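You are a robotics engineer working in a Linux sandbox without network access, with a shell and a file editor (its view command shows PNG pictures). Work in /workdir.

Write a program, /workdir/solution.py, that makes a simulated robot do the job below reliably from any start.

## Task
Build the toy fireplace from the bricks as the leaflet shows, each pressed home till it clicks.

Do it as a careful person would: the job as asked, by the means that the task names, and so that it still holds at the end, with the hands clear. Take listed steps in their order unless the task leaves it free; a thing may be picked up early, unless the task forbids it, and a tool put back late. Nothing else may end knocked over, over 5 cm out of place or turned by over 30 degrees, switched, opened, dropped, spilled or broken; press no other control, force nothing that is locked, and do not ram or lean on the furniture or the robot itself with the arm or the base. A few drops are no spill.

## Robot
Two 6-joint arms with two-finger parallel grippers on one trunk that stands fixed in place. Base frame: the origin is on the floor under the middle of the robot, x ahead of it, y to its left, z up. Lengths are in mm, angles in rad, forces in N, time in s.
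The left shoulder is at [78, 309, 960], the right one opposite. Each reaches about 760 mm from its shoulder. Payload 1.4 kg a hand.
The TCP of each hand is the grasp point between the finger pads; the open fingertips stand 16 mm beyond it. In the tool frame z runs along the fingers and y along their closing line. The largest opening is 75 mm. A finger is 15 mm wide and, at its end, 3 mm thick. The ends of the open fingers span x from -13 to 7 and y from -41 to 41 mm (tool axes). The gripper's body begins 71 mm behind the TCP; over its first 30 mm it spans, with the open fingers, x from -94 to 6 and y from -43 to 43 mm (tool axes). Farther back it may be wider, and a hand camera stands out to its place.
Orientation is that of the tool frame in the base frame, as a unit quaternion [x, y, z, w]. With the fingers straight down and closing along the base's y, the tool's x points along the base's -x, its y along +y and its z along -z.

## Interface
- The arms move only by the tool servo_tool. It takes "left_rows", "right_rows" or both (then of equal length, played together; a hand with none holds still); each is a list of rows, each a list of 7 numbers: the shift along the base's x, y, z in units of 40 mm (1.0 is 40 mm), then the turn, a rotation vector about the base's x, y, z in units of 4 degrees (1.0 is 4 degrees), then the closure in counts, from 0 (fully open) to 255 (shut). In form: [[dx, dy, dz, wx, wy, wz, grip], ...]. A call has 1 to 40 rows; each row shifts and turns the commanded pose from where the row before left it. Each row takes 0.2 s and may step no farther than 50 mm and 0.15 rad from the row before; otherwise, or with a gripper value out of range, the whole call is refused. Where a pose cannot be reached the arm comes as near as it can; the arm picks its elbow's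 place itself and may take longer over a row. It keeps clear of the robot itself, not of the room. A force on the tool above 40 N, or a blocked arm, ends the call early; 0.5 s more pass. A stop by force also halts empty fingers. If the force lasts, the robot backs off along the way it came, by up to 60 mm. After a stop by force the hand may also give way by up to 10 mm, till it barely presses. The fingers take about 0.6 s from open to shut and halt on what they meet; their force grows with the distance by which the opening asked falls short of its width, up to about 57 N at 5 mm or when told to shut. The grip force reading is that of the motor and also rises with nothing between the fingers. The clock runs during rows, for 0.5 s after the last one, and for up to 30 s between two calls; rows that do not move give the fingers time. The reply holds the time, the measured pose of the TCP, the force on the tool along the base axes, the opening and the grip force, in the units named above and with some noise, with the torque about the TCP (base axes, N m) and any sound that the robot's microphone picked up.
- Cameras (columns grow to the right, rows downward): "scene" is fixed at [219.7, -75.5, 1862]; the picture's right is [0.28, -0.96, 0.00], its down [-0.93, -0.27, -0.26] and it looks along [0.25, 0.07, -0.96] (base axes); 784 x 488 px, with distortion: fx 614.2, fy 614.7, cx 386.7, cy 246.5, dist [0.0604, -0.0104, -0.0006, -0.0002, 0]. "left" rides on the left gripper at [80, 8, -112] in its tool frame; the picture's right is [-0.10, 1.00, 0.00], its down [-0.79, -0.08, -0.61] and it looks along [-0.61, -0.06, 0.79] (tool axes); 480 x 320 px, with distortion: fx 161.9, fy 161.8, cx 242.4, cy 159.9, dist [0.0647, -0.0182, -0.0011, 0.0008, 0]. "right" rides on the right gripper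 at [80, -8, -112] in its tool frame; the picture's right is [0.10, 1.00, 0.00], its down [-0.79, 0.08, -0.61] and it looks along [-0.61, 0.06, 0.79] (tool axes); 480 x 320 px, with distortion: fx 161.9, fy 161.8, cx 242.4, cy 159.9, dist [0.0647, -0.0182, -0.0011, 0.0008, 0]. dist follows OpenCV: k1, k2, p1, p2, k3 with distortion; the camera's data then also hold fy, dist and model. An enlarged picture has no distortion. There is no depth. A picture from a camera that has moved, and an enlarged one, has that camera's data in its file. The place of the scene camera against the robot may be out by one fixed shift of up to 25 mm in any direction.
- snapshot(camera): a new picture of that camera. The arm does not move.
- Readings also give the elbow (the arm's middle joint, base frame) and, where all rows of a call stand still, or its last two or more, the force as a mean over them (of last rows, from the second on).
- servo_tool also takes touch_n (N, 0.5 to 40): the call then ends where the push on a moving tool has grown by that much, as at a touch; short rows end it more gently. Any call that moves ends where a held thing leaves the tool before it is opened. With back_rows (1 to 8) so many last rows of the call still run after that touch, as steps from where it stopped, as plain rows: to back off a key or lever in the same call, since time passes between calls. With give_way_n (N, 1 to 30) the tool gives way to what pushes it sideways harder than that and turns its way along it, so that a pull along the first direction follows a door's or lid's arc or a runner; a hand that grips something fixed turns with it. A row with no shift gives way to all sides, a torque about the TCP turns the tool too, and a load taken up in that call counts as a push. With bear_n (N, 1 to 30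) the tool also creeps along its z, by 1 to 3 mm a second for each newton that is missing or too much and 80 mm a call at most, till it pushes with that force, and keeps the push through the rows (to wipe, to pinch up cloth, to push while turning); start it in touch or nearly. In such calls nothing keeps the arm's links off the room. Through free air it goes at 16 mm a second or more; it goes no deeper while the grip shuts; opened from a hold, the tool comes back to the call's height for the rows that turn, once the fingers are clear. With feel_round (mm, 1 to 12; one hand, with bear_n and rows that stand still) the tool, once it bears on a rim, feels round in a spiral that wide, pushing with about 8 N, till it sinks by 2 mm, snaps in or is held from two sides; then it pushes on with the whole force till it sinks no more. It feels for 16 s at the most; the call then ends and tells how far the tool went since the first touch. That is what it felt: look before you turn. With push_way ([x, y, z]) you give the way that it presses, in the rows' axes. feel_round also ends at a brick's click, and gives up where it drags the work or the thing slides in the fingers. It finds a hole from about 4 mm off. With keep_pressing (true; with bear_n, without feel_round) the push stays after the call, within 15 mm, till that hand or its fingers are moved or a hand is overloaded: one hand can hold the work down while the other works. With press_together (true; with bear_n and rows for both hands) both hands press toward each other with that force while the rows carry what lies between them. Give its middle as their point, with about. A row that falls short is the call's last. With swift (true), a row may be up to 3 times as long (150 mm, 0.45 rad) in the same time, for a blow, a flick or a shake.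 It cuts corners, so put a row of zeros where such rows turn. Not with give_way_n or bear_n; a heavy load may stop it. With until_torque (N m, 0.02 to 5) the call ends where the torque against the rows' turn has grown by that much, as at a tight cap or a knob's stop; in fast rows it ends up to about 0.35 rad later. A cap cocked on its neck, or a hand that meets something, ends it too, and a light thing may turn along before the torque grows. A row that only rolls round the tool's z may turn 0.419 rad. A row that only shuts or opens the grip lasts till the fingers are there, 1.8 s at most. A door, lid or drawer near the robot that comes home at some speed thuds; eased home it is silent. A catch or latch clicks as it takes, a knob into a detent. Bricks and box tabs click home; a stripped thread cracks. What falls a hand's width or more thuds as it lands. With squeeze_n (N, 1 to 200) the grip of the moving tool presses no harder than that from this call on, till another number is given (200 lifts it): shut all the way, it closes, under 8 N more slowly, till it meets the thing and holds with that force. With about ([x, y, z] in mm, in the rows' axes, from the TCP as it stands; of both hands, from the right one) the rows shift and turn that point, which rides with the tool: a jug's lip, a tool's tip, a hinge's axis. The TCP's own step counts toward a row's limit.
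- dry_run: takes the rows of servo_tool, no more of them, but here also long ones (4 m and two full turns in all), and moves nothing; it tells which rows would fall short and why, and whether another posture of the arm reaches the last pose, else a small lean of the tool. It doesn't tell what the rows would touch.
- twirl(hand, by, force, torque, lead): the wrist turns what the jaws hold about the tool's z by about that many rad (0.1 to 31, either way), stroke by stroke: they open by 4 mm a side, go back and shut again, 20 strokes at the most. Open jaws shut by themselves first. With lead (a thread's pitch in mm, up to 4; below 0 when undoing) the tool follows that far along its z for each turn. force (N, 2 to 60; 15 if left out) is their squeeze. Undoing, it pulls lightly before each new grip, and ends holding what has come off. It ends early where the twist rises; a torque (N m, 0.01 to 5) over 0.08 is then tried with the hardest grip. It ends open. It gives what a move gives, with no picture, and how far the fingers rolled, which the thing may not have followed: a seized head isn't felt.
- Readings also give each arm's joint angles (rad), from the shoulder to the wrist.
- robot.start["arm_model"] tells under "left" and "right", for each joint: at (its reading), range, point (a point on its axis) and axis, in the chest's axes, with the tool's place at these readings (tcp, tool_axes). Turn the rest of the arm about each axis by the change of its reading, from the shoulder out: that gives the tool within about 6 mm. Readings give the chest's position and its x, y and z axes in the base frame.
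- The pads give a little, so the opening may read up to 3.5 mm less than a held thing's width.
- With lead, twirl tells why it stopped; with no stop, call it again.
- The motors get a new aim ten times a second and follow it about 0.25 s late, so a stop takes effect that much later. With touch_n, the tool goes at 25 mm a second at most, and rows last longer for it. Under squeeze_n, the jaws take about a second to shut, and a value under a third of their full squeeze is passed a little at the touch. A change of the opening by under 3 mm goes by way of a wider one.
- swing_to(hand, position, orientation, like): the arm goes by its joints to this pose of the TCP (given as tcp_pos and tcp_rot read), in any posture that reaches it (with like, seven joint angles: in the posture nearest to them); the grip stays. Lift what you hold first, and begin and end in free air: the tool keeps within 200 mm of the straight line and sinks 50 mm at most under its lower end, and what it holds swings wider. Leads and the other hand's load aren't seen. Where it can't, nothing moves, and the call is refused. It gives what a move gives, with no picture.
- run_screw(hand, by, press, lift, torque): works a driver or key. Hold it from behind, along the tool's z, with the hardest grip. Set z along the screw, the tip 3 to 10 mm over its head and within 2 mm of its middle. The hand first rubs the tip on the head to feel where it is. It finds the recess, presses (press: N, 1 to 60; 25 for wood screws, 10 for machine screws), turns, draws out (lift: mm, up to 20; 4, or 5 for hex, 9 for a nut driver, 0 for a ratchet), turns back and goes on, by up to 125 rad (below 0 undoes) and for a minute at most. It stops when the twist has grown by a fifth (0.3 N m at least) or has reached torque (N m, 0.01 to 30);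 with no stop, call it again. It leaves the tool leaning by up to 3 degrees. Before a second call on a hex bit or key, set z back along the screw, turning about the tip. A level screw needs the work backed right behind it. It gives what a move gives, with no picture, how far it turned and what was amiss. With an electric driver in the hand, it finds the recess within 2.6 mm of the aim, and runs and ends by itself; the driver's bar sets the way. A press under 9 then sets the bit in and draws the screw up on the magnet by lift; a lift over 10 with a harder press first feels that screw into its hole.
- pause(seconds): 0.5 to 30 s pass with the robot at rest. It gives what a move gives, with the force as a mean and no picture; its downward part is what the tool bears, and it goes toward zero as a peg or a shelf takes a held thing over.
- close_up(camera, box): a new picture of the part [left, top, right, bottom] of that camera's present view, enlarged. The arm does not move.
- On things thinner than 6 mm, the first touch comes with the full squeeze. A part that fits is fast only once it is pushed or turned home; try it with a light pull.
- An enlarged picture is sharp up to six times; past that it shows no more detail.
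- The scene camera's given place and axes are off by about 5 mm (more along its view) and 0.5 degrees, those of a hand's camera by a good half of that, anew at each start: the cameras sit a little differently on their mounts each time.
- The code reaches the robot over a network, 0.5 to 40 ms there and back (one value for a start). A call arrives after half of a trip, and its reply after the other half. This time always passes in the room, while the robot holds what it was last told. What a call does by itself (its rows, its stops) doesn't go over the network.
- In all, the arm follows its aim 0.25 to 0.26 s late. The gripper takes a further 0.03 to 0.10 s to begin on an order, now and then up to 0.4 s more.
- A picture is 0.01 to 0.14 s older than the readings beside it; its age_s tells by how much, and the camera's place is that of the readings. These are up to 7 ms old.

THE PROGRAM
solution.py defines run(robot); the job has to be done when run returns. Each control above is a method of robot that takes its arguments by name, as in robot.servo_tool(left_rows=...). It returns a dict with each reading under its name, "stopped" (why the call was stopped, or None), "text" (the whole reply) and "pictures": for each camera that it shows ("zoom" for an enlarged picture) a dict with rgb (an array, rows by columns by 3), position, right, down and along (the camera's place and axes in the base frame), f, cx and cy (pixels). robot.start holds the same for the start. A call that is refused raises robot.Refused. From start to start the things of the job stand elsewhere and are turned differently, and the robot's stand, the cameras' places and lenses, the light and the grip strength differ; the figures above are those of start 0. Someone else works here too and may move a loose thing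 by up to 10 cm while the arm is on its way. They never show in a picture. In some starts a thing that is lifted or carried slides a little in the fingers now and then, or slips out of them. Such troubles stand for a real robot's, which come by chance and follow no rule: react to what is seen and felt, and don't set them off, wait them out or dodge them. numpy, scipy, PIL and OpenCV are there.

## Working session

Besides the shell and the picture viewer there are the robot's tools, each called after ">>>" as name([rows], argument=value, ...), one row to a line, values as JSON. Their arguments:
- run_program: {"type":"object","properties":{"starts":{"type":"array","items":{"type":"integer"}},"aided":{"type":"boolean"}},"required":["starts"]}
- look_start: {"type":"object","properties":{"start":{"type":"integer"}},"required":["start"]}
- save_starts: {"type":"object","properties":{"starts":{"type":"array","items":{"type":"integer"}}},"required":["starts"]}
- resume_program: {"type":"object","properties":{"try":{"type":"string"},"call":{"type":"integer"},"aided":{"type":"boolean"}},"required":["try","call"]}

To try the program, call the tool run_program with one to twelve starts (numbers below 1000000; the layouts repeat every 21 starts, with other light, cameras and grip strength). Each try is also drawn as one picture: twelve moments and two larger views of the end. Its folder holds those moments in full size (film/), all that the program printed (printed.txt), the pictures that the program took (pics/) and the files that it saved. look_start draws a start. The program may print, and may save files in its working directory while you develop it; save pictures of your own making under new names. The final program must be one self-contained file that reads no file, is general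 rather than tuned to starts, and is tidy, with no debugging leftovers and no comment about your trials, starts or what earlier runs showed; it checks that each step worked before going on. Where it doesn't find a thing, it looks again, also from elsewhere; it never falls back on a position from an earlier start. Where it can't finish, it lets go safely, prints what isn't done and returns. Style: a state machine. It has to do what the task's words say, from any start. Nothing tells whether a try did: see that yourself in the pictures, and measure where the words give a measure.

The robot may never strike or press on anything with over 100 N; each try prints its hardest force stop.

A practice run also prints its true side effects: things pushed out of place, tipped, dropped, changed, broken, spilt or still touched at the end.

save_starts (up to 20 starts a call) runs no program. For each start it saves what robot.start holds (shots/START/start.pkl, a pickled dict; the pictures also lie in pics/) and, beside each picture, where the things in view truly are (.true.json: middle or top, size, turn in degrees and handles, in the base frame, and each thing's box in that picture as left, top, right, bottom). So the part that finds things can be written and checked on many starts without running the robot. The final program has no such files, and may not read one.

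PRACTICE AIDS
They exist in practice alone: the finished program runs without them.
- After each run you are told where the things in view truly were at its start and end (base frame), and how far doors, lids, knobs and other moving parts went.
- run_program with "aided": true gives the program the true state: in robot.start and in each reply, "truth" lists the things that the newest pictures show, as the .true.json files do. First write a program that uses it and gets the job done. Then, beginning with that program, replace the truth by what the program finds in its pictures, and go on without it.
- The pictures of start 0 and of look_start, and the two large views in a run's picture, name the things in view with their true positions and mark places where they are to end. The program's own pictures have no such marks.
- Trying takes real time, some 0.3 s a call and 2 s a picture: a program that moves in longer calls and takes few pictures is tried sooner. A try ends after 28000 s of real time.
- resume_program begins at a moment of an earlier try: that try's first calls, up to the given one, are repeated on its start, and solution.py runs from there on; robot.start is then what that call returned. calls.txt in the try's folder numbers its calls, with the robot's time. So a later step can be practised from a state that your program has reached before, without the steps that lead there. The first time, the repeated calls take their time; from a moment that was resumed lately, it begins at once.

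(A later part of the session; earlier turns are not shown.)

```bash
cd /workdir && cat src/c_vision.py
```

```text
# ---------------------------------------------------------------- fitting models to pictures

# How far a pose may stray from its guess: along and about each axis (mm, rad).
STEADY = np.array([0.7, 0.7, 0.7, 0.01, 0.01, 0.01])
LOOSE = np.array([8, 8, 8, 0.2, 0.2, 0.2])


class Picture:
    """An enlarged picture, which has no distortion."""

    def __init__(self, data):
        self.rgb = np.ascontiguousarray(data["rgb"])
        self.f, self.centre = float(data["f"]), np.array([data["cx"], data["cy"]]) - 0.5
        self.lens = np.array([[self.f, 0, self.centre[0]], [0, self.f, self.centre[1]], [0, 0, 1]])
        self.size = np.array(self.rgb.shape[1::-1])
        axes = Rotation.from_matrix(np.c_[data["right"], data["down"], data["along"]]).as_matrix()
        self.read = pose(data["position"], axes)
        self.soft = cv2.GaussianBlur(self.rgb.astype(np.float32), (0, 0), 0.7) + 20
        self._maps = None

    def shrunk(self, scale):
        rgb = cv2.resize(self.rgb, None, fx=scale, fy=scale, interpolation=cv2.INTER_AREA)
        (cx, cy), (right, down, along, position) = (self.centre + 0.5) * scale, self.read[:3].T
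        return Picture(dict(rgb=rgb, f=self.f * scale, cx=cx, cy=cy, right=right, down=down, along=along, position=position))

    def edge_maps(self):
        """For eight directions of the normal, how plain an edge each pixel has."""
        if self._maps is None:
            dx, dy = (cv2.Sobel(np.log(self.soft), cv2.CV_32F, *way) / 8 for way in ((1, 0), (0, 1)))
            xx, yy, xy = (dx * dx).mean(2), (dy * dy).mean(2), (dx * dy).mean(2)
            power = xx + yy + 1e-12
            plain = power / (power + 0.022 ** 2)
            maps = [plain * np.clip(((xx - yy) * np.cos(a) + 2 * xy * np.sin(a)) / power, -0.2, 1)
                    for a in np.arange(8, dtype=np.float32) * np.float32(np.pi / 4)]
            self._maps = np.array([cv2.GaussianBlur(m, (0, 0), 1.0) for m in maps])
            self._maps[:, [0, -1]] = self._maps[:, :, [0, -1]] = 0
        return self._maps

    def project(self, points):
        return self.centre + self.f * points[..., :2] / np.maximum(points[..., 2:], 1)

    def rays(self, pixels):
        flat = (np.asarray(pixels, float) - self.centre) / self.f
        return np.concatenate([flat, np.ones_like(flat[..., :1])], -1)

    def shows(self, pixels, border=2):
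        return ((pixels > border) & (pixels < self.size - 1 - border)).all(-1)

    def slopes(self, pixels, normals, offsets):
        """The strength of an edge across each normal, at each offset along it."""
        along = normals[:, ::-1] * (-1, 1)
        change = level = 0
        for side, way in itertools.product((-1.3, 0, 1.3), (-1, 1)):
            at = (pixels + side * along)[:, None] + (offsets + way * 0.75)[None, :, None] * normals[:, None]
            value = cv2.remap(self.soft, at.astype(np.float32), None, cv2.INTER_LINEAR, borderMode=cv2.BORDER_REPLICATE)
            change, level = change + way * value / 3, level + value / 6
        return norm(change / level.mean(1, keepdims=True)) / np.sqrt(3)


class Outline:
    """Points on the edges of a body that a picture should show; T takes the body's frame to the camera's."""

    def __init__(self, picture, edges, owner=None, on_stud=None):
        self.picture, self.points, self.tangents, self.owner = picture, edges[:, :3], edges[:, 3:], owner
        self.on_stud = np.zeros(len(edges), bool) if on_stud is None else on_stud

    def __len__(self):
        return len(self.points)

    def drawn(self, T):
        """The edge points in the camera's frame, their pixels, and the edges' normals in the picture."""
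        seen = carry(T, self.points)
        pixels = self.picture.project(seen)
        along = unit(self.picture.project(seen + 0.1 * self.tangents @ T[:3, :3].T) - pixels)
        return seen, pixels, along[:, ::-1] * (-1, 1)

    def match(self, pixels, normals, reach):
        """For each point, the offset of the likeliest edge along its normal, and how plain that edge is."""
        step = 0.5 if reach < 4 else 1.0
        offsets = np.arange(-np.ceil(reach) - step, np.ceil(reach) + 1.5 * step, step)
        s = self.picture.slopes(pixels, normals, offsets)
        before, here, after = s[:, :-2], s[:, 1:-1], s[:, 2:]
        plain = here ** 2 / (here ** 2 + 0.03 ** 2) * ((here >= before) & (here > after))
        best = (plain * np.sqrt(here) * np.exp(-(offsets[1:-1] / reach) ** 2)).argmax(1)
        pick = np.arange(len(s)), best
        bend = np.minimum(before[pick] - 2 * here[pick] + after[pick], -1e-9)
        return offsets[1:-1][best] + step * np.clip((before[pick] - after[pick]) / (2 * bend), -0.5, 0.5), plain[pick]

    def support(self, T):
        """For each point, from 0 to 1, how well the picture bears it out."""
        _, pixels, normals = self.drawn(T)
        offset, plain = self.match(pixels, normals, 2)
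        return plain * np.exp(-0.5 * (offset / 1.0) ** 2)

    def refine(self, T, reaches, spread, prior=None):
        """Draws the edges onto the picture's. The spread (mm, rad) ties the pose to the prior."""
        prior = T if prior is None else prior
        stiffness = np.diag(1 / np.asarray(spread, float) ** 2)
        for reach in reaches:
            seen, pixels, normals = self.drawn(T)
            offset, plain = self.match(pixels, normals, reach)
            pull = np.c_[normals, -dot(normals, seen[:, :2]) / seen[:, 2]] * (self.picture.f / seen[:, 2:])
            pull = pull @ T[:3, :3]
            J = np.c_[pull, np.cross(self.points, pull)]
            strayed, change = to_twist(inv(prior) @ T), np.zeros(6)
            for scale in (reach / 2, reach / 3, reach / 4):
                scale = max(scale, 0.6)
                weight = plain / (1 + ((offset - J @ change) / scale) ** 2) / (3 * scale) ** 2
                self.information = J.T @ (J * weight[:, None]) + stiffness
                change = np.linalg.solve(self.information, J.T @ (weight * offset) - stiffness @ strayed)
            T = T @ from_twist(change)
        return T

    def search(self, *grid, **options):
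        return [T for _, T in self.rank(*grid, **options)]

    def rank(self, T, span, step, turns=(0,), axes=(0, 1, 5), count=1):
        """The best scores and poses on a grid of shifts along two axes and turns about a third (as in a twist)."""
        maps = self.picture.edge_maps()
        grid = np.arange(-int(span / step), int(span / step) + 1) * step
        shifts = np.stack(np.meshgrid(grid, grid, indexing="ij"), -1).reshape(-1, 2).astype(np.float32)
        chosen = np.concatenate([group[np.linspace(0, len(group) - 1, min(len(group), 170)).astype(int)]
                                 for group in (np.flatnonzero(self.on_stud), np.flatnonzero(~self.on_stud))])
        found = []
        for angle in turns:
            spun = from_twist(np.eye(6)[axes[2]] * angle)
            seen, _, normals = (values[chosen] for values in self.drawn(T @ spun))
            ways = np.round(np.arctan2(normals[:, 1], normals[:, 0]) / np.pi * len(maps)).astype(int) % len(maps)
            moved = seen.astype(np.float32) + (shifts @ T[:3, list(axes[:2])].T.astype(np.float32))[:, None]
            u, v = np.clip(self.picture.project(moved) + 0.5, 0, self.picture.size - 1).astype(int).T
            score = maps[ways[:, None], v, u].mean(0)
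            peaks = np.flatnonzero(score >= cv2.dilate(score.reshape(len(grid), -1), np.ones((5, 5))).ravel())
            for k in peaks[np.argsort(-score[peaks])[:count]]:
                found.append((score[k], T @ pose(shifts[k] @ np.eye(3)[list(axes[:2])]) @ spun))
        return sorted(found, key=lambda item: -item[0])[:count]


def edges_toward(shape, eye):
    """The edges of a brick that depend on where it is seen from."""
    sides = np.outer((-1, 1), unit(np.cross(eye, UP)))
    edges = [shape.underside] * int(eye[2] < 0)
    if shape.form == "round":
        edges += [line_samples(foot, foot + UP * shape.height, 0.8) for foot in sides * shape.half[0]]
    if unit(eye)[2] < 0.3:
        edges += [line_samples(foot, foot + UP * STUD_HEIGHT) for side in sides for foot in shape.studs + side * STUD_RADIUS]
    return edges


def trace(picture, parts, T, screens=(), margin=1.5):
    """The outline of rigidly joined bricks, (shape, place) each; T takes their frame to the camera's."""
    eye = inv(T)[:3, 3]
    edges, owner, on_stud = [], [], []
    for index, (shape, place) in enumerate(parts):
        own = np.vstack([shape.edges] + edges_toward(shape, carry(inv(place), eye)))
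        flags = np.r_[shape.on_stud, np.zeros(len(own) - len(shape.edges), bool)]
        edges.append(np.c_[carry(place, own[:, :3]), own[:, 3:] @ place[:3, :3].T])
        owner.append(np.full(len(own), index))
        on_stud.append(flags)
    edges, owner, on_stud = np.vstack(edges), np.concatenate(owner), np.concatenate(on_stud)
    seen = carry(T, edges[:, :3])
    keep = np.flatnonzero((seen[:, 2] > 20) & picture.shows(picture.project(seen), 4))
    bodies = [(solid.moved(T @ place), -0.12) for shape, place in parts for solid in shape.solids]
    for solid, grown in [(screen, margin) for screen in screens] + bodies:
        keep = keep[~solid.hides(seen[keep], grown)]
    studs = np.vstack([carry(place, shape.studs) for shape, place in parts])
    keep = keep[~behind_studs(edges[keep, :3], eye, studs)]
    return Outline(picture, edges[keep], owner[keep], on_stud[keep])


def behind_studs(points, eye, studs):
    hidden = np.zeros(len(points), bool)
    for level in np.unique(studs[:, 2].round(1)):
        row, rays = studs[np.abs(studs[:, 2] - level) < 0.1], eye - points
        ends = (level + np.array([0, STUD_HEIGHT - 0.2]) - points[:, 2:]) / (rays[:, 2:] + 1e-9)
        first, last = np.sort(np.clip(ends, 0, 1)).T
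        near = np.flatnonzero((first < last) & (points[:, 2] > level - 25))
        run, to = rays[near, None, :2], row[:, :2] - points[near, None, :2]
        along = np.clip(dot(to, run) / np.maximum(dot(run, run), 1e-9), first[near, None], last[near, None])
        hidden[near] |= (norm(to - along[..., None] * run) < STUD_RADIUS - 0.1).any(1)
    return hidden


def fingertip_edges(side, width):
    """The outline of the end of one finger as the hand's camera sees it, in the tool frame."""
    strokes = [((6, 2.9, 14.5), (6, 7.6, -11.5), 1.0), ((6, 0.7, 16), (6, 2.2, 16), 0.1),
               ((5, 0, 16.3), (-6, 0, 16.3), 0.5)]
    place = lambda p: np.array([p[0], side * (width / 2 + p[1]), p[2]])
    return np.vstack([line_samples(place(a), place(b), spacing) for a, b, spacing in strokes])


def find_fingers(picture, mount, width):
    """The camera's true pose on the hand, from where it sees the fingertips; None if they are not plain."""
    T, rows, sums = inv(mount), [], []
    for side in (-1, 1):
        outline = Outline(picture, fingertip_edges(side, width))
        tip = np.array([6, side * (width / 2 + 1.5), 16])
        ray = unit(carry(outline.search(T, 9, 0.2)[0], tip))
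        across = np.eye(3) - np.outer(ray, ray)
        rows.append(across)
        sums.append(-across @ T[:3, :3] @ tip)
    T = pose(np.linalg.lstsq(np.vstack(rows), np.concatenate(sums), rcond=None)[0], T[:3, :3])
    outline = Outline(picture, np.vstack([fingertip_edges(side, width) for side in (-1, 1)]))
    T = outline.refine(T, (5, 3, 2, 2), (3, 3, 3, 0.003, 1e-4, 0.003))
    if outline.support(T).mean() > 0.6 and norm(inv(T)[:3, 3] - mount[:3, 3]) < 14:
        return inv(T)
    return None


def green_mask(rgb):
    r, g, b = np.moveaxis(cv2.GaussianBlur(rgb, (0, 0), 1).astype(np.float32), 2, 0)
    mask = ((g > 1.25 * r + 3) & (g > 1.3 * b + 3) & (g * g > 2.2 * r * b)).astype(np.uint8)
    return cv2.morphologyEx(mask, cv2.MORPH_CLOSE, np.ones((3, 3)))


def on_level(picture, camera, pixels, z):
    """Where the rays through the pixels meet the level z."""
    rays = picture.rays(pixels) @ camera[:3, :3].T
    return camera[:3, 3] + rays * ((z - camera[2, 3]) / np.minimum(rays[..., 2:], -1e-3))


def find_base(picture, camera, screens):
    """The bare base plate's pose in the camera's frame, from its colour and corners; None if not seen."""
    count, labels, stats, _ = cv2.connectedComponentsWithStats(green_mask(picture.rgb))
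    level = camera[2, 3] - 300
    corners = np.c_[np.array([(-1, -1), (1, -1), (1, 1), (-1, 1)]) * (BASE.half + 1), np.full(4, 4.0)]
    for label in 1 + np.argsort(-stats[1:, cv2.CC_STAT_AREA])[:2]:
        hull = cv2.convexHull(cv2.findNonZero((labels == label).astype(np.uint8)))
        if len(hull) < 5:
            continue
        flat = on_level(picture, camera, hull[:, 0], level)[:, :2].astype(np.float32)
        middle, size, angle = cv2.minAreaRect(flat)
        if not 1.25 * min(size) < max(size) < 2.2 * min(size):
            continue
        T = inv(camera) @ shift(*middle, level) @ turn(z=(angle + 90 * (size[0] < size[1])) * DEG)
        T[:3, 3] *= (2 * BASE.half.sum() + 4) / sum(size)
        T = T @ shift(z=-4)
        quad = cv2.approxPolyN(hull.astype(np.float32), 4).reshape(-1, 2).astype(float)
        drawn = picture.project(carry(T, corners))
        quad = min((np.roll(quad[::way], k, 0) for k in range(4) for way in (1, -1)),
                   key=lambda q: norm(q - drawn).sum())
        _, spin, place = cv2.solvePnP(corners, quad, picture.lens, None, to_twist(T)[3:].copy(), T[:3, 3].copy(), True)
        for T in (from_twist(np.r_[place.ravel(), spin.ravel()]), T):
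            fit = fit_parts(picture, alone(BASE), T, screens, 5, (30, 30, 30, 0.3, 0.3, 0.3), (7, 6, 5, 4))
            if fit.quality > 0.7 and lean_of(camera @ fit.T) < 12 * DEG:
                return fit.T
    return None


class Fit:
    def __init__(self, T, outline):
        self.T, self.outline = T, outline
        self.support = outline.support(T) if len(outline) > 20 else np.zeros(len(outline))
        self.quality = self.support.mean() if len(outline) > 20 else 0.0


def fit_parts(picture, parts, T, screens, span, spread, reaches=(5, 4), turns=(0,), axes=(0, 1, 5), count=1):
    """Searches round the pose T, then refines the best finds; gives the one the picture bears out best."""
    outline = trace(picture, parts, T, screens)
    if len(outline) <= 20:
        return Fit(T, outline)
    if parts[0][0].form == "round":
        turns, spread = (0,), np.r_[spread[:5], 1e-4]
    step = max(1.5 * carry(T, outline.points)[:, 2].mean() / picture.f, span / 25)
    fits = []
    for start in outline.search(T, span, step, turns, axes, count) if span else [T]:
        guess = start
        for stage in (tuple(reaches) + (3,), (3, 2, 2, 1.5)):
            outline = trace(picture, parts, guess, screens)
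            if len(outline) > 20:
                guess = outline.refine(guess, stage, spread, start)
        fits.append(Fit(guess, outline))
    return best_of(fits)


def axes_across(direction):
    """The two shifts across a body's axis, the one nearest to the direction, and the turn about it (as in a twist)."""
    axis = np.abs(direction[:3]).argmax()
    return tuple(np.delete(np.arange(3), axis)) + (3 + axis,)


def best_of(fits):
    return max(fits, key=lambda fit: fit.quality)


def fit_model(picture, parts, T, screens, span, turns, count):
    """Fits the base plate with what is built on it. Its studs look alike, so the next rows are tried as well."""
    spread = (5, 5, 5, 0.02, 0.02, 0.05)
    fit = fit_parts(picture, parts, T, screens, span, spread, turns=np.arange(-turns, turns + 1) * 0.02, count=count)
    for _ in range(6):
        rival = best_of(Fit(T, trace(picture, parts, T, screens)) for T in [fit.T @ pose(v) for v in COMPASS * PITCH])
        if rival.quality < fit.quality + 0.02:
            break
        fit = fit_parts(picture, parts, rival.T, screens, 0, spread)
    return fit


def find_model(picture, camera, screens, parts, place):
    """The pose of the base plate near a place on the table, though the model hides some of it; None if not seen."""
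    pixels = np.argwhere(cv2.morphologyEx(green_mask(picture.rgb), cv2.MORPH_OPEN, np.ones((5, 5))))[:, ::-1]
    green = on_level(picture, camera, pixels, place[2] + PLATE)[:, :2]
    green, fits = green[norm(green - place[:2]) < 1.8 * BASE.radius].astype(np.float32), []
    if len(green) < 200:
        return None
    corners = cv2.approxPolyDP(cv2.convexHull(green), 2.5, True)[:, 0]
    for side in sorted(corners - np.roll(corners, 1, 0), key=norm)[:-4:-1]:
        for yaw in np.arctan2(side[1], side[0]) + np.arange(4) * np.pi / 2:
            own = corners @ turn(z=yaw)[:2, :2]
            low, high = own.max(0) - BASE.half, own.min(0) + BASE.half
            middles = [(a, b) if b > a + 8 else ((a + b) / 2,) * int(b > a - 15) for a, b in zip(low, high)]
            fits += [fit_parts(picture, parts, inv(camera) @ turn(z=yaw) @ shift(x, y, place[2]), screens, 14,
                               (9, 9, 9, 0.03, 0.03, 0.1), (7, 6, 5, 4), np.arange(-2, 3) * 0.03)
                     for x, y in itertools.product(*middles)]
        fit = fits and fit_model(picture, parts, best_of(fits).T, screens, 5, turns=1, count=2)
        if fit and fit.quality > 0.68:
            return camera @ fit.T
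    return None


def views_of(shape):
    """Poses that show a brick from all sides to an eye on the z axis, without those that its symmetry repeats."""
    for polar in np.arange(7.5, 180, 15) * DEG:
        count = max(1, round(shape.period * np.sin(polar) / (15 * DEG)))
        for k in range(count):
            yield turn(y=polar) @ turn(z=(k + 0.5) * shape.period / count) @ shift(*-shape.middle)


def find_any_way_up(picture, shape, place, screens):
    """Fits a brick that lies near the place (camera frame), however it is turned."""
    right = unit(np.cross(place, (0, 1, 0)))
    frame = pose(place, np.c_[right, np.cross(right, unit(place)), -unit(place)])
    size, finds = norm(shape.corners - shape.middle).max(), []
    pixel = 0.12 * size ** 0.6
    coarse, fine = (picture.shrunk(min(1, place[2] / picture.f / mm)) for mm in (pixel, 0.42))
    turns = np.linspace(0, 2 * np.pi, int(1.2 * size / pixel), endpoint=False)
    for view in views_of(shape):
        outline = trace(coarse, alone(shape), frame @ view)
        edges = np.c_[carry(view, outline.points), outline.tangents @ view[:3, :3].T][::len(outline) // 110 + 1]
        ranked = Outline(coarse, edges).rank(frame, 6 + size / 3, 1.5 * pixel, turns, count=2) if len(edges) else []
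        finds += [(score * len(outline) ** 0.4, T @ view) for score, T in ranked]
    starts = [T for _, T in sorted(finds, key=lambda find: -find[0])[:60]] or [frame]
    fits = [fit_parts(fine, alone(shape), T, screens, 0, LOOSE, (6, 5, 4, 4)) for T in starts]
    for _ in range(2):
        middle = best_of(fits).T @ shift(z=shape.height / 2)
        flips = [middle @ turn(*axis * k * 90 * DEG) @ shift(z=-shape.height / 2) for axis in np.eye(3) for k in range(4)]
        fits += [fit_parts(fine, alone(shape), T, screens, 3, LOOSE, (6, 5, 4, 4)) for T in flips]
    return best_of(fits)
```

```bash
cd /workdir && cat src/d_arm.py src/e_table.py
```

```text
# ---------------------------------------------------------------- one arm

WIDEST, TIP = 75.0, 16.0


def slab(*levels):
    return Solid([(x, y, z) for z, xs, ys in levels for x in xs for y in ys])


FINGER = (slab((TIP, (6.5, -7), (0, 3)), (-10, (6.5, -32), (0, 8))),
          slab((-10, (6.5, -32), (0, 8)), (-32, (6.5, -53), (0, 22)), (-68, (6.5, -88), (0, 25))))
PALM = slab((-66, (9, -95), (-62, 62)), (-101, (9, -95), (-62, 62)))
WRIST = slab((-101, (-9, -79), (-35, 35)), (-135, (20, -115), (-68, 68)), (-270, (20, -115), (-68, 68)))
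BOOM = slab((-98, (62, 108), (-28, 28)), (-145, (-10, 108), (-28, 28)))


def finger_solids(width):
    mirror = np.diag([1.0, -1, 1, 1])
    return [part.moved(side @ shift(y=width / 2)) for side in (np.eye(4), mirror) for part in FINGER]


def hand_corners(width):
    return np.vstack([solid.corners for solid in finger_solids(width)]
                     + [solid.corners * (1.06, 1.06, 1) for solid in (PALM, WRIST, BOOM)])


def backed_off(tool, rise):
    """The pose higher by the rise, by a way that takes neither finger toward what is between them."""
    way = UP - tool[:3, 1] * tool[2, 1]
    return pose(way * rise / max(way[2], 0.4)) @ tool


def clearance(tool, openings, points, level):
    """How far the hand, at these openings, keeps from the points and its body from the table."""
    near = carry(inv(tool), points)
    near[:, 1] = np.abs(near[:, 1])
    near = near[(near[:, 2] < TIP + 20) & (near[:, 1] < 90) & (np.abs(near[:, 0]) < np.minimum(70 - near[:, 2], 140))]
    gaps = [carry(tool, solid.corners)[:, 2].min() - level - 4 for solid in (PALM, WRIST, BOOM)]
    gaps += [solid.gap(near[near[:, 2] < -40]).min(initial=25) - 5 for solid in (PALM, WRIST, BOOM)]
    gaps += [part.gap(near - (0, width / 2, 0)).min(initial=20) for width in openings for part in FINGER]
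    return min(gaps)


class Trouble(Exception):
    """A step did not work; the message says what was seen."""


class Arm:
    """One arm with its camera. Its poses are true ones, corrected for the errors of its readings."""

    # How large each error may be: the arm's seat, the joints' zeros, their sag, and the camera's mount.
    LIKELY = np.r_[[3] * 3, [0.3 * DEG] * 3, [1.5 * DEG] * 6, [0.7 * DEG] * 2, [2 * DEG] * 2, [3] * 3, [0.4 * DEG] * 3]
    STIFFNESS = np.array([300, 300, 300, 11, 11, 11]) * 1000.0

    def __init__(self, robot, side, sounds):
        self.robot, self.side, self.sounds = robot, side, sounds
        start = robot.start
        self.chain = Chain(start["arm_model"][side], pose(start["chest position"], np.array(start["chest axes"]).T))
        first = start["pictures"][side]
        self.view, self.bulge = Picture(first), np.array(first.get("dist", [0, 0]))[:2]
        self.mount = inv(self.chain.tool) @ self.view.read
        self.mount[:3, 3] = 80, np.sign(self.mount[1, 3]) * 7.9, -111.6
        self.bias = (self.view.read @ inv(self.mount) - self.chain.tool)[:3, 3]
        self.eye = self.mount.copy()
        self.errors = np.zeros(len(self.LIKELY))
        self.outward = np.sign(self.chain.foot[1])
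        self.opening, self.table_colour, self.missed = WIDEST, None, []
        self.note(start)
        self.aim = self.read

    def note(self, reply):
        axes = Rotation.from_quat(reply[self.side + "_tcp_rot"]).as_matrix()
        self.read = pose(reply[self.side + "_tcp_pos"] + self.bias, axes)
        self.width = reply[self.side + "_width"]
        self.force = np.array(reply[self.side + "_contact_force"])
        self.listen(reply)

    def listen(self, reply):
        self.sounds += re.findall("click|pop", str(reply.get("heard")))

    def camera_at(self, read, errors=None):
        e = self.errors if errors is None else errors
        q = self.chain.joints(read)
        _, points, axes = self.chain.forward(q)
        levers = dot(axes, np.cross(carry(read, (-44, 0, -100)) - points, -UP)) / 300
        bent = self.chain.forward(q + e[6:12] + np.r_[0, e[12:16], 0] * levers)[0]
        seat = shift(*self.chain.foot, self.chain.shoulder[1])
        return seat @ from_twist(e[:6]) @ inv(seat) @ bent @ self.mount @ from_twist(e[16:])

    @property
    def camera(self):
        return self.camera_at(self.read)

    @property
    def tool(self):
        return self.camera @ inv(self.eye)

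    def reading_for(self, tool):
        read = tool
        for _ in range(4):
            if self.chain.room(read) < -0.1:
                break
            read = read @ inv(self.camera_at(read) @ inv(self.eye)) @ tool
        return read

    def room(self, tools):
        """The joints' room at true poses, with a reserve that keeps the elbow well bent."""
        return self.chain.room(tools @ (self.eye @ inv(self.mount @ from_twist(self.errors[16:]))), self.errors[6:12], 9)

    def screens(self):
        """The hand's own parts, in its camera's frame."""
        return [solid.moved(inv(self.eye)) for solid in finger_solids(self.width) + [PALM]]

    def sees(self, place, radius):
        """Whether the camera has all round the place in view, and from high enough."""
        camera = self.camera
        ray, rim = place - camera[:3, 3], carry(inv(camera), place + radius * COMPASS)
        return norm(ray[:2]) < -1.3 * ray[2] and self.view.shows(self.view.project(rim), 14).all()

    def enlarge(self, box):
        reply = self.robot.close_up(camera=self.side, box=np.round(box, 1).tolist())
        picture = Picture(reply["pictures"]["zoom"])
        self.read = picture.read @ inv(self.mount)
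        self.listen(reply)
        return picture

    def look(self, points, least=40):
        """An enlarged picture that takes in the points (camera frame) as far as the view does."""
        flat = points[:, :2] / np.maximum(points[:, 2:], 0.4 * norm(points)[:, None])
        r2 = np.minimum(dot(flat, flat), 2.5)[:, None]
        pixels = self.view.centre + self.view.f * flat * (1 + self.bulge[0] * r2 + self.bulge[1] * r2 ** 2)
        low, high = np.clip([pixels.min(0), pixels.max(0)], 0, self.view.size)
        half = self.view.size * np.clip(((high - low) / self.view.size).max() / 2, least / self.view.size[0], 0.5)
        middle = np.clip((low + high) / 2, half, self.view.size - half)
        return self.enlarge(np.r_[middle - half, middle + half])

    def look_at(self, place, radius):
        return self.look(carry(inv(self.camera), place) + radius * np.vstack([COMPASS, UP / 2, -UP / 2]))

    def play(self, reads, rest=1, free=True):
        """Steps through the poses (as read), then stands for some rows.

        In free air, the way the arm comes to rest off its command is learnt and allowed for in the next move.
        """
        closure = float(np.clip(255 * (1 - self.opening / WIDEST), 0, 255))
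        rows = []
        for read in reads:
            step, spin = (read - self.aim)[:3, 3], to_twist(read @ inv(self.aim))[3:]
            count = int(max(norm(step) / 45, norm(spin) / 0.14)) + 1
            rows += [np.r_[step / 40 / count, spin / (4 * DEG) / count, closure].tolist()] * count
            self.aim = read
        rows += [[0.0] * 6 + [closure]] * rest
        for first in range(0, len(rows), 40):
            try:
                reply = self.robot.servo_tool(**{self.side + "_rows": rows[first:first + 40]})
            except self.robot.Refused as refusal:
                self.aim = self.read
                raise Trouble(str(refusal)) from None
            self.note(reply)
            if reply["stopped"] or (reads and "out of reach" in reply["text"]):
                self.missed += [] if reply["stopped"] else [self.aim]
                self.aim = self.read
                raise Trouble(reply["stopped"] or f"the {self.side} arm fell short")
        if free:
            self.aim = between(self.aim, self.read, 0.5 if norm((self.aim - self.read)[:3, 3]) < 5 else 1)

    def follow(self, way, pace=40, **options):
        """Goes along a way of true poses, gathering speed at its start and easing in at its end."""
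        way = [self.tool] + list(way)
        legs = [max(norm((b - a)[:3, 3]) / pace, norm(to_twist(b @ inv(a))[3:]) / 0.13, 1e-6)
                for a, b in zip(way, way[1:])]
        marks, steps = np.r_[0, np.cumsum(legs)], np.zeros(1)
        while steps.sum() < marks[-1]:
            rows = np.arange(len(steps) + 1.0)
            steps = np.minimum(np.minimum(0.4 + 0.35 * rows, 0.1 + 0.25 * rows[::-1]), 1)
        along = np.interp(np.cumsum(steps) / steps.sum() * marks[-1], marks, np.arange(len(way)))
        poses = [between(way[int(t)], way[int(t) + 1], t % 1) for t in np.minimum(along, len(legs) - 1e-9)]
        self.play([self.reading_for(tool) for tool in poses], **options)

    def raised(self, tool, height):
        """The pose lifted to the height, and drawn in toward the shoulder as far as the arm needs."""
        inward = np.r_[unit(self.chain.foot - tool[:2, 3]), 0]
        rise = max(0, height - tool[2, 3])
        tries = np.array([shift(*inward * pull + UP * rise * share) @ tool
                          for share in (1, 0.75, 0.5, 0.25) for pull in np.linspace(0, 1.5 * rise * share, 25)])
        return next(iter(tries[self.room(tries) > min(0.05, self.room(tool))]), tool)

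    def lift(self, rise):
        tool = self.tool
        way = [backed_off(tool, rise * share) for share in (0.3, 0.65, 1)]
        self.follow([step if self.room(step) > 0.05 else self.raised(tool, step[2, 3]) for step in way], pace=15)

    def swing(self, end, height):
        """A way up to the height, round by an even turn of all joints, and down to the end."""
        a, b = self.raised(self.tool, height), self.raised(end, height)
        qa, qb = self.chain.joints(a), self.chain.joints(b)
        count = int(max(norm((b - a)[:3, 3]) / 20, np.abs(qb - qa).max() / 0.12)) + 2
        over = [self.chain.forward(qa + (qb - qa) * t)[0] for t in np.linspace(0, 1, count)[1:-1]]
        return [a] + [self.raised(tool, min(a[2, 3], b[2, 3])) for tool in over] + [b, end]

    def leaning(self, read, force, point):
        """The command with which the soft joints, standing at this pose, put the force on the point."""
        q = self.chain.joints(read)
        _, points, axes = self.chain.forward(q)
        torques = dot(axes, np.cross(carry(read, point) - points, force))
        for share in (1, 0.8, 0.6, 0.4, 0.2, 0):
            command = self.chain.forward(q + torques / self.STIFFNESS * np.r_[1, 1, 1, share, share, share])[0]
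            if self.chain.room(command) > 0.01:
                break
        return command

    def stroke(self, way):
        """Goes along a way of true poses, bearing down lightly with the fingertips."""
        self.play([self.leaning(self.reading_for(tool), -3 * UP, TIP * UP) for tool in way], free=False)

    def grip(self, opening, **options):
        self.opening = opening
        self.play([], rest=3, **options)


def fit_errors(sights, base):
    """Fits each arm's errors and the base plate's pose to sights of it: (arm, reading, pose in the camera)."""
    arms = list(dict.fromkeys(arm for arm, _, _ in sights))
    size = len(Arm.LIKELY)
    scale = np.array([1.2, 1.2, 1.5, 7 / DEG, 7 / DEG, 7 / DEG])
    level = lambda v: shift(*base[:3, 3] + v[:3]) @ turn(z=yaw_of(base) + v[3] * DEG)

    def misfit(sight, own, common):
        arm, read, seen = sight
        return to_twist(inv(level(common)) @ arm.camera_at(read, own * Arm.LIKELY) @ seen) * scale

    x = np.zeros(size * len(arms) + 4)
    for round_ in range(4):
        tie = np.r_[np.ones(len(x) - 4), np.zeros(4)]
        A, b, misfits = np.diag(tie), -tie * x, []
        for sight in sights:
            used = np.r_[arms.index(sight[0]) * size + np.arange(size), len(x) - 4 + np.arange(4)]
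            off = misfit(sight, *np.split(x[used], [size]))
            J = np.array([misfit(sight, *np.split(x[used] + d, [size])) - off for d in 0.01 * np.eye(size + 4)]).T * 100
            weight = 1 / (1 + dot(off, off) / 25) if round_ > 1 else 1
            A[np.ix_(used, used)] += weight * J.T @ J
            b[used] -= weight * J.T @ off
            misfits.append(norm(off))
        x += np.linalg.solve(A, b)
    for k, arm in enumerate(arms):
        arm.errors = x[k * size:(k + 1) * size] * Arm.LIKELY
    return level(x[-4:]), np.array(misfits)


# ---------------------------------------------------------------- the table and what lies on it

def tint(rgb):
    """A colour without its brightness."""
    logs = np.log(np.asarray(rgb, float) + 8)
    return logs - logs.mean(-1, keepdims=True)


def disc(radius):
    return cv2.getStructuringElement(cv2.MORPH_ELLIPSE, (2 * int(round(radius)) + 1,) * 2)


def silhouette(picture, solids, grow=0):
    """The pixels that the solids (camera frame) cover."""
    mask = np.zeros(picture.rgb.shape[:2], np.uint8)
    for solid in solids:
        if solid.corners[:, 2].max() > 20:
            pixels = np.clip(picture.project(solid.corners), -30000, 30000)
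            cv2.fillConvexPoly(mask, cv2.convexHull(pixels.round().astype(np.int32)), 1)
    return cv2.dilate(mask, disc(grow))


def colour_round(picture, T):
    """The table's colour round the base plate, which has the pose T in the camera's frame."""
    outer, inner = (silhouette(picture, [Solid(carry(T, BASE.corners * scale))]) for scale in (1.5, 1.15))
    return np.median(picture.rgb[outer > inner], 0)


def bare_table(picture, colour):
    """The pixels of the large smooth regions that have the table's tint."""
    logs = np.log(cv2.GaussianBlur(picture.soft, (0, 0), 0.9))
    steep = np.sqrt(sum(cv2.Sobel(logs, cv2.CV_32F, *way) ** 2 for way in ((1, 0), (0, 1))).mean(2)) / 8
    off = norm(tint(cv2.GaussianBlur(picture.rgb, (0, 0), 1.5)) - tint(colour))
    smooth = cv2.morphologyEx(((steep < 0.028) & (off < 0.14)).astype(np.uint8), cv2.MORPH_OPEN, disc(2))
    count, labels, stats, _ = cv2.connectedComponentsWithStats(smooth, connectivity=4)
    large = [k for k in range(1, count) if stats[k, cv2.CC_STAT_AREA] > 3000 and np.median(off[labels == k]) < 0.07]
    return cv2.dilate(np.isin(labels, large).astype(np.uint8), disc(1))


def bare_and_colour(picture, colour):
    """The pixels of the bare table, and its colour in this picture."""
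    bare = bare_table(picture, colour) > 0
    return bare, np.median(picture.rgb[bare], 0) if bare.any() else colour


def unlikeness(rgb, table, shape):
    """How far colours are from a brick's, going by the table's colour; under 1 they may be the brick's."""
    brightness = np.log((rgb.mean(-1) + 8) / (table.mean() + 8))
    off = np.hypot(norm(tint(rgb) - tint(table) - shape.colour[:3]), 0.4 * (brightness - shape.colour[3]))
    return off / (0.15 + 0.2 * norm(shape.colour))


def coloured_like(shape, picture, colour):
    bare, table = bare_and_colour(picture, colour)
    return ((unlikeness(picture.soft - 20, table, shape) < 1) & ~bare).astype(np.uint8)


class Piece:
    """A loose brick and its pose. It is fallen unless it stands upright on the table."""

    def __init__(self, shape, place, fallen=False):
        self.shape, self.place, self.fallen, self.failures = shape, place, fallen, 0

    @property
    def middle(self):
        return carry(self.place, self.shape.middle)


class Table:
    """A map of where the table's top was seen."""

    CELL, SIZE = 2.5, (480, 880)

    def __init__(self, level):
        self.level = level
        self.frame = shift(0, -self.CELL * self.SIZE[1] / 2, level) @ np.diag([self.CELL, self.CELL, 1, 1])
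        self.top = self.bare = np.zeros(self.SIZE[::-1], np.uint8)
        self.fence, self.inset = np.zeros((0, 3)), np.zeros(self.top.shape)

    def places(self, mask):
        return carry(self.frame, np.c_[columns, rows, 0 * rows])

    def flat(self, picture, camera, mask):
        """A mask of the picture, laid on the map."""
        H = picture.lens @ (inv(camera) @ self.frame)[:3][:, [0, 1, 3]]
        ahead = H[2, 0] * np.arange(self.SIZE[0]) + H[2, 1] * np.arange(self.SIZE[1])[:, None] + H[2, 2] > 0
        return cv2.warpPerspective(mask, H, self.SIZE, flags=cv2.WARP_INVERSE_MAP | cv2.INTER_NEAREST) * ahead

    def add(self, pictures, camera, screens, colour, known):
        """Enters pictures from one place. Gives the middle and radius of each small patch that is not explained."""
        bare, hidden, viewed = (np.zeros_like(self.top) for _ in range(3))
        solids = screens + [shape.hull.moved(inv(camera) @ place) for shape, place in known]
        for picture in pictures:
            hand = silhouette(picture, screens, 4)
            bare |= self.flat(picture, camera, bare_table(picture, colour) & ~hand)
            hidden |= self.flat(picture, camera, silhouette(picture, solids, 4))
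            viewed |= self.flat(picture, camera, 1 - hand)
        self.top, self.bare = self.top | bare, cv2.erode(bare, disc(2))
        patches = cv2.morphologyEx(bare, cv2.MORPH_CLOSE, disc(40 / self.CELL)) & viewed & ~bare & ~hidden
        count, labels = cv2.connectedComponents(cv2.morphologyEx(patches, cv2.MORPH_OPEN, disc(2)))
        found = [self.places(labels == k) for k in range(1, count)]
        return [(p.mean(0), norm(p - p.mean(0)).max()) for p in found if len(p) * self.CELL ** 2 > 200]

    def suspects(self, shape, pictures, camera, screens, colour):
        """Where the pictures show something of a brick's colour on the table, beside the screens; the likeliest first."""
        like = np.any([self.flat(picture, camera, coloured_like(shape, picture, colour) & ~silhouette(picture, screens, 3))
                       for picture in pictures], 0)
        like = cv2.morphologyEx(like.astype(np.float32), cv2.MORPH_OPEN, disc(1))
        like *= cv2.dilate((self.inset > 0).astype(np.uint8), disc(30 / self.CELL))
        near, wide = (cv2.GaussianBlur(like, (0, 0), share * shape.radius / self.CELL) for share in (0.5, 1.3))
        peaks = (near >= cv2.dilate(near, disc(shape.radius / self.CELL))) & (near > 0.15)
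        return self.places(peaks)[np.argsort((1.5 * wide - near)[peaks])]

    def lacks(self, piece, camera):
        """Whether the last pictures showed bare table where they should have shown the piece."""
        rays = carry(piece.place, piece.shape.skin) - camera[:3, 3]
        return self.bare[self.cells(camera[:3, 3] + rays * (self.level - camera[2, 3]) / rays[:, 2:])].mean() > 0.8

    def outline(self, base):
        """Finds the table's edges. All but the near one count as a fence: the leaflet or a wall may stand there."""
        corners = carry(np.linalg.inv(self.frame) @ base, BASE.corners * 1.3)[:, :2].astype(np.int32)
        cv2.fillConvexPoly(self.top, cv2.convexHull(corners), 1)
        top = cv2.morphologyEx(self.top, cv2.MORPH_CLOSE, disc(40 / self.CELL))
        labels = cv2.connectedComponents(top)[1]
        top = (labels == labels[tuple(corners.mean(0).astype(int)[::-1])]).astype(np.uint8)
        self.inset = cv2.distanceTransform(top, cv2.DIST_L2, 5) * self.CELL
        soft = cv2.GaussianBlur(top.astype(np.float32), (0, 0), 8)
        rim = top > cv2.erode(top, disc(1))
        outward = -unit(np.stack(np.gradient(soft)[::-1] + (0 * soft,), -1)[rim])
        far = np.flatnonzero(outward[:, 0] > -0.5)[::3]
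        self.fence = np.vstack([self.places(rim)[far] + height * (UP + 0.2 * outward[far] * (1, 0, 0))
                                for height in (5, 25, 50, 80, 110, 140, 170, 200, 230)])

    def cells(self, points):
        cells = carry(np.linalg.inv(self.frame), points)[..., :2].round().astype(int)
        cells = np.clip(cells, 0, np.array(self.SIZE) - 1)
        return cells[..., 1], cells[..., 0]


def find_studs(picture, T, span, screens):
    """The tops of the upright studs round the pose T (camera frame), in groups that lie on one grid."""
    outline = Outline(picture, np.vstack([ring_samples(0 * UP, r, 16) for r in (STUD_BORE, STUD_RADIUS)]))
    finds = outline.search(T, span, max(norm(T[:3, 3]) / picture.f, span / 110), count=60)
    finds = [outline.refine(find, (2, 2), (2, 2, 1e-3, 1e-4, 1e-4, 1e-4)) for find in finds]
    hidden, studs = silhouette(picture, screens), []
    for support, stud in sorted(((outline.support(find).mean(), find[:3, 3]) for find in finds), key=lambda s: -s[0]):
        pixel = picture.project(stud)
        if (support > 0.62 and picture.shows(pixel) and not hidden[int(pixel[1]), int(pixel[0])]
                and all(norm(stud - other) > 10 for other in studs)):
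            studs.append(stud)
    studs = np.reshape(studs, (-1, 3))
    count, labels = connected_components(np.abs(norm(studs[:, None] - studs) - PITCH) < 1.6)
    return [studs[labels == k] for k in range(count)]


def poses_on(shape, studs):
    """The upright poses of a shape that account for most of the studs (their tops), and for most of its own."""
    nearest = studs[np.abs(norm(studs - studs[0]) - PITCH).argmin()] - studs[0]
    own, found = shape.studs + UP * STUD_HEIGHT, []
    for yaw, first in itertools.product(np.arange(0, shape.period - 0.1, np.pi / 2), own):
        T = shift(*studs[0]) @ turn(z=np.arctan2(nearest[1], nearest[0]) + yaw) @ shift(*-first)
        mine, seen = np.nonzero(norm(carry(T, own)[:, None] - studs) < 5)
        if len(mine) >= max(0.6 * len(own), 0.65 * len(studs)):
            a, b = own[mine] - own[mine].mean(0), studs[seen] - studs[seen].mean(0)
            spin = turn(z=np.arctan2(np.cross(a, b)[:, 2].sum(), dot(a, b).sum()))
            found.append((len(mine), shift(*studs[seen].mean(0)) @ spin @ shift(*-own[mine].mean(0))))
    return [T for count, T in found if count == max(count for count, _ in found)]


def identify(picture, camera, screens, colour, place, span):
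    """The bricks that stand upright on the table within the span of the place."""
    table, view, found = bare_and_colour(picture, colour)[1], inv(camera), []
    for studs in find_studs(picture, view @ shift(*place + UP * 17), span, screens):
        rims = studs[:, None] + ring_samples(0 * UP, (STUD_BORE + STUD_RADIUS) / 2, 12)[:, :3] @ view[:3, :3].T
        columns, rows = np.clip(picture.project(rims.reshape(-1, 3)).round(), 0, picture.size - 1).astype(int).T
        rgb, options = np.median(picture.rgb[rows, columns], 0), []
        for shape in KINDS:
            unlike = unlikeness(rgb, table, shape)
            tops = on_level(picture, camera, picture.project(studs), place[2] + shape.height + STUD_HEIGHT)
            for T in poses_on(shape, tops) if unlike < 1 else ():
                fit = fit_parts(picture, alone(shape), view @ T, screens, 0, (4, 4, 4, 0.01, 0.01, 0.1), (4, 4))
                if fit.quality > 0.59:
                    options.append(((fit.support - 0.5).sum() * (1 - 0.4 * unlike), shape, fit))
        if options:
            _, shape, fit = max(options, key=lambda option: option[0])
            surround = carry(fit.T, shape.hull.corners + 7 * unit(shape.hull.corners * (1, 1, 0)))
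            if (picture.shows(picture.project(surround)).all()
                    and len(fit.outline) > 0.9 * len(trace(picture, alone(shape), fit.T))
                    and np.abs(carry(camera @ fit.T, shape.corners) - place)[:, :2].max() < span):
                found.append(Piece(shape, levelled(camera @ fit.T, place[2])))
    return found


def recognise(picture, camera, screens, kinds, place, level):
    """The brick of one of the kinds that lies at the place, whichever way up; None if there is none."""
    fits = {kind: find_any_way_up(picture, kind, carry(inv(camera), place), screens) for kind in kinds}
    shape, fit = max(fits.items(), key=lambda item: (item[1].support - 0.6).sum())
    T = camera @ fit.T
    ray, height = (T - camera)[:3, 3], lowest(T, shape.hull.corners) - level
    if fit.quality < 0.7 or len(fit.outline) < 0.7 * len(trace(picture, alone(shape), fit.T)) or height < -8:
        return None
    if height < 5.5:
        T = pose(-ray * height / ray[2]) @ T
    return Piece(shape, levelled(T, level)) if height < 5.5 and lean_of(T) < 6 * DEG else Piece(shape, T, fallen=True)
```

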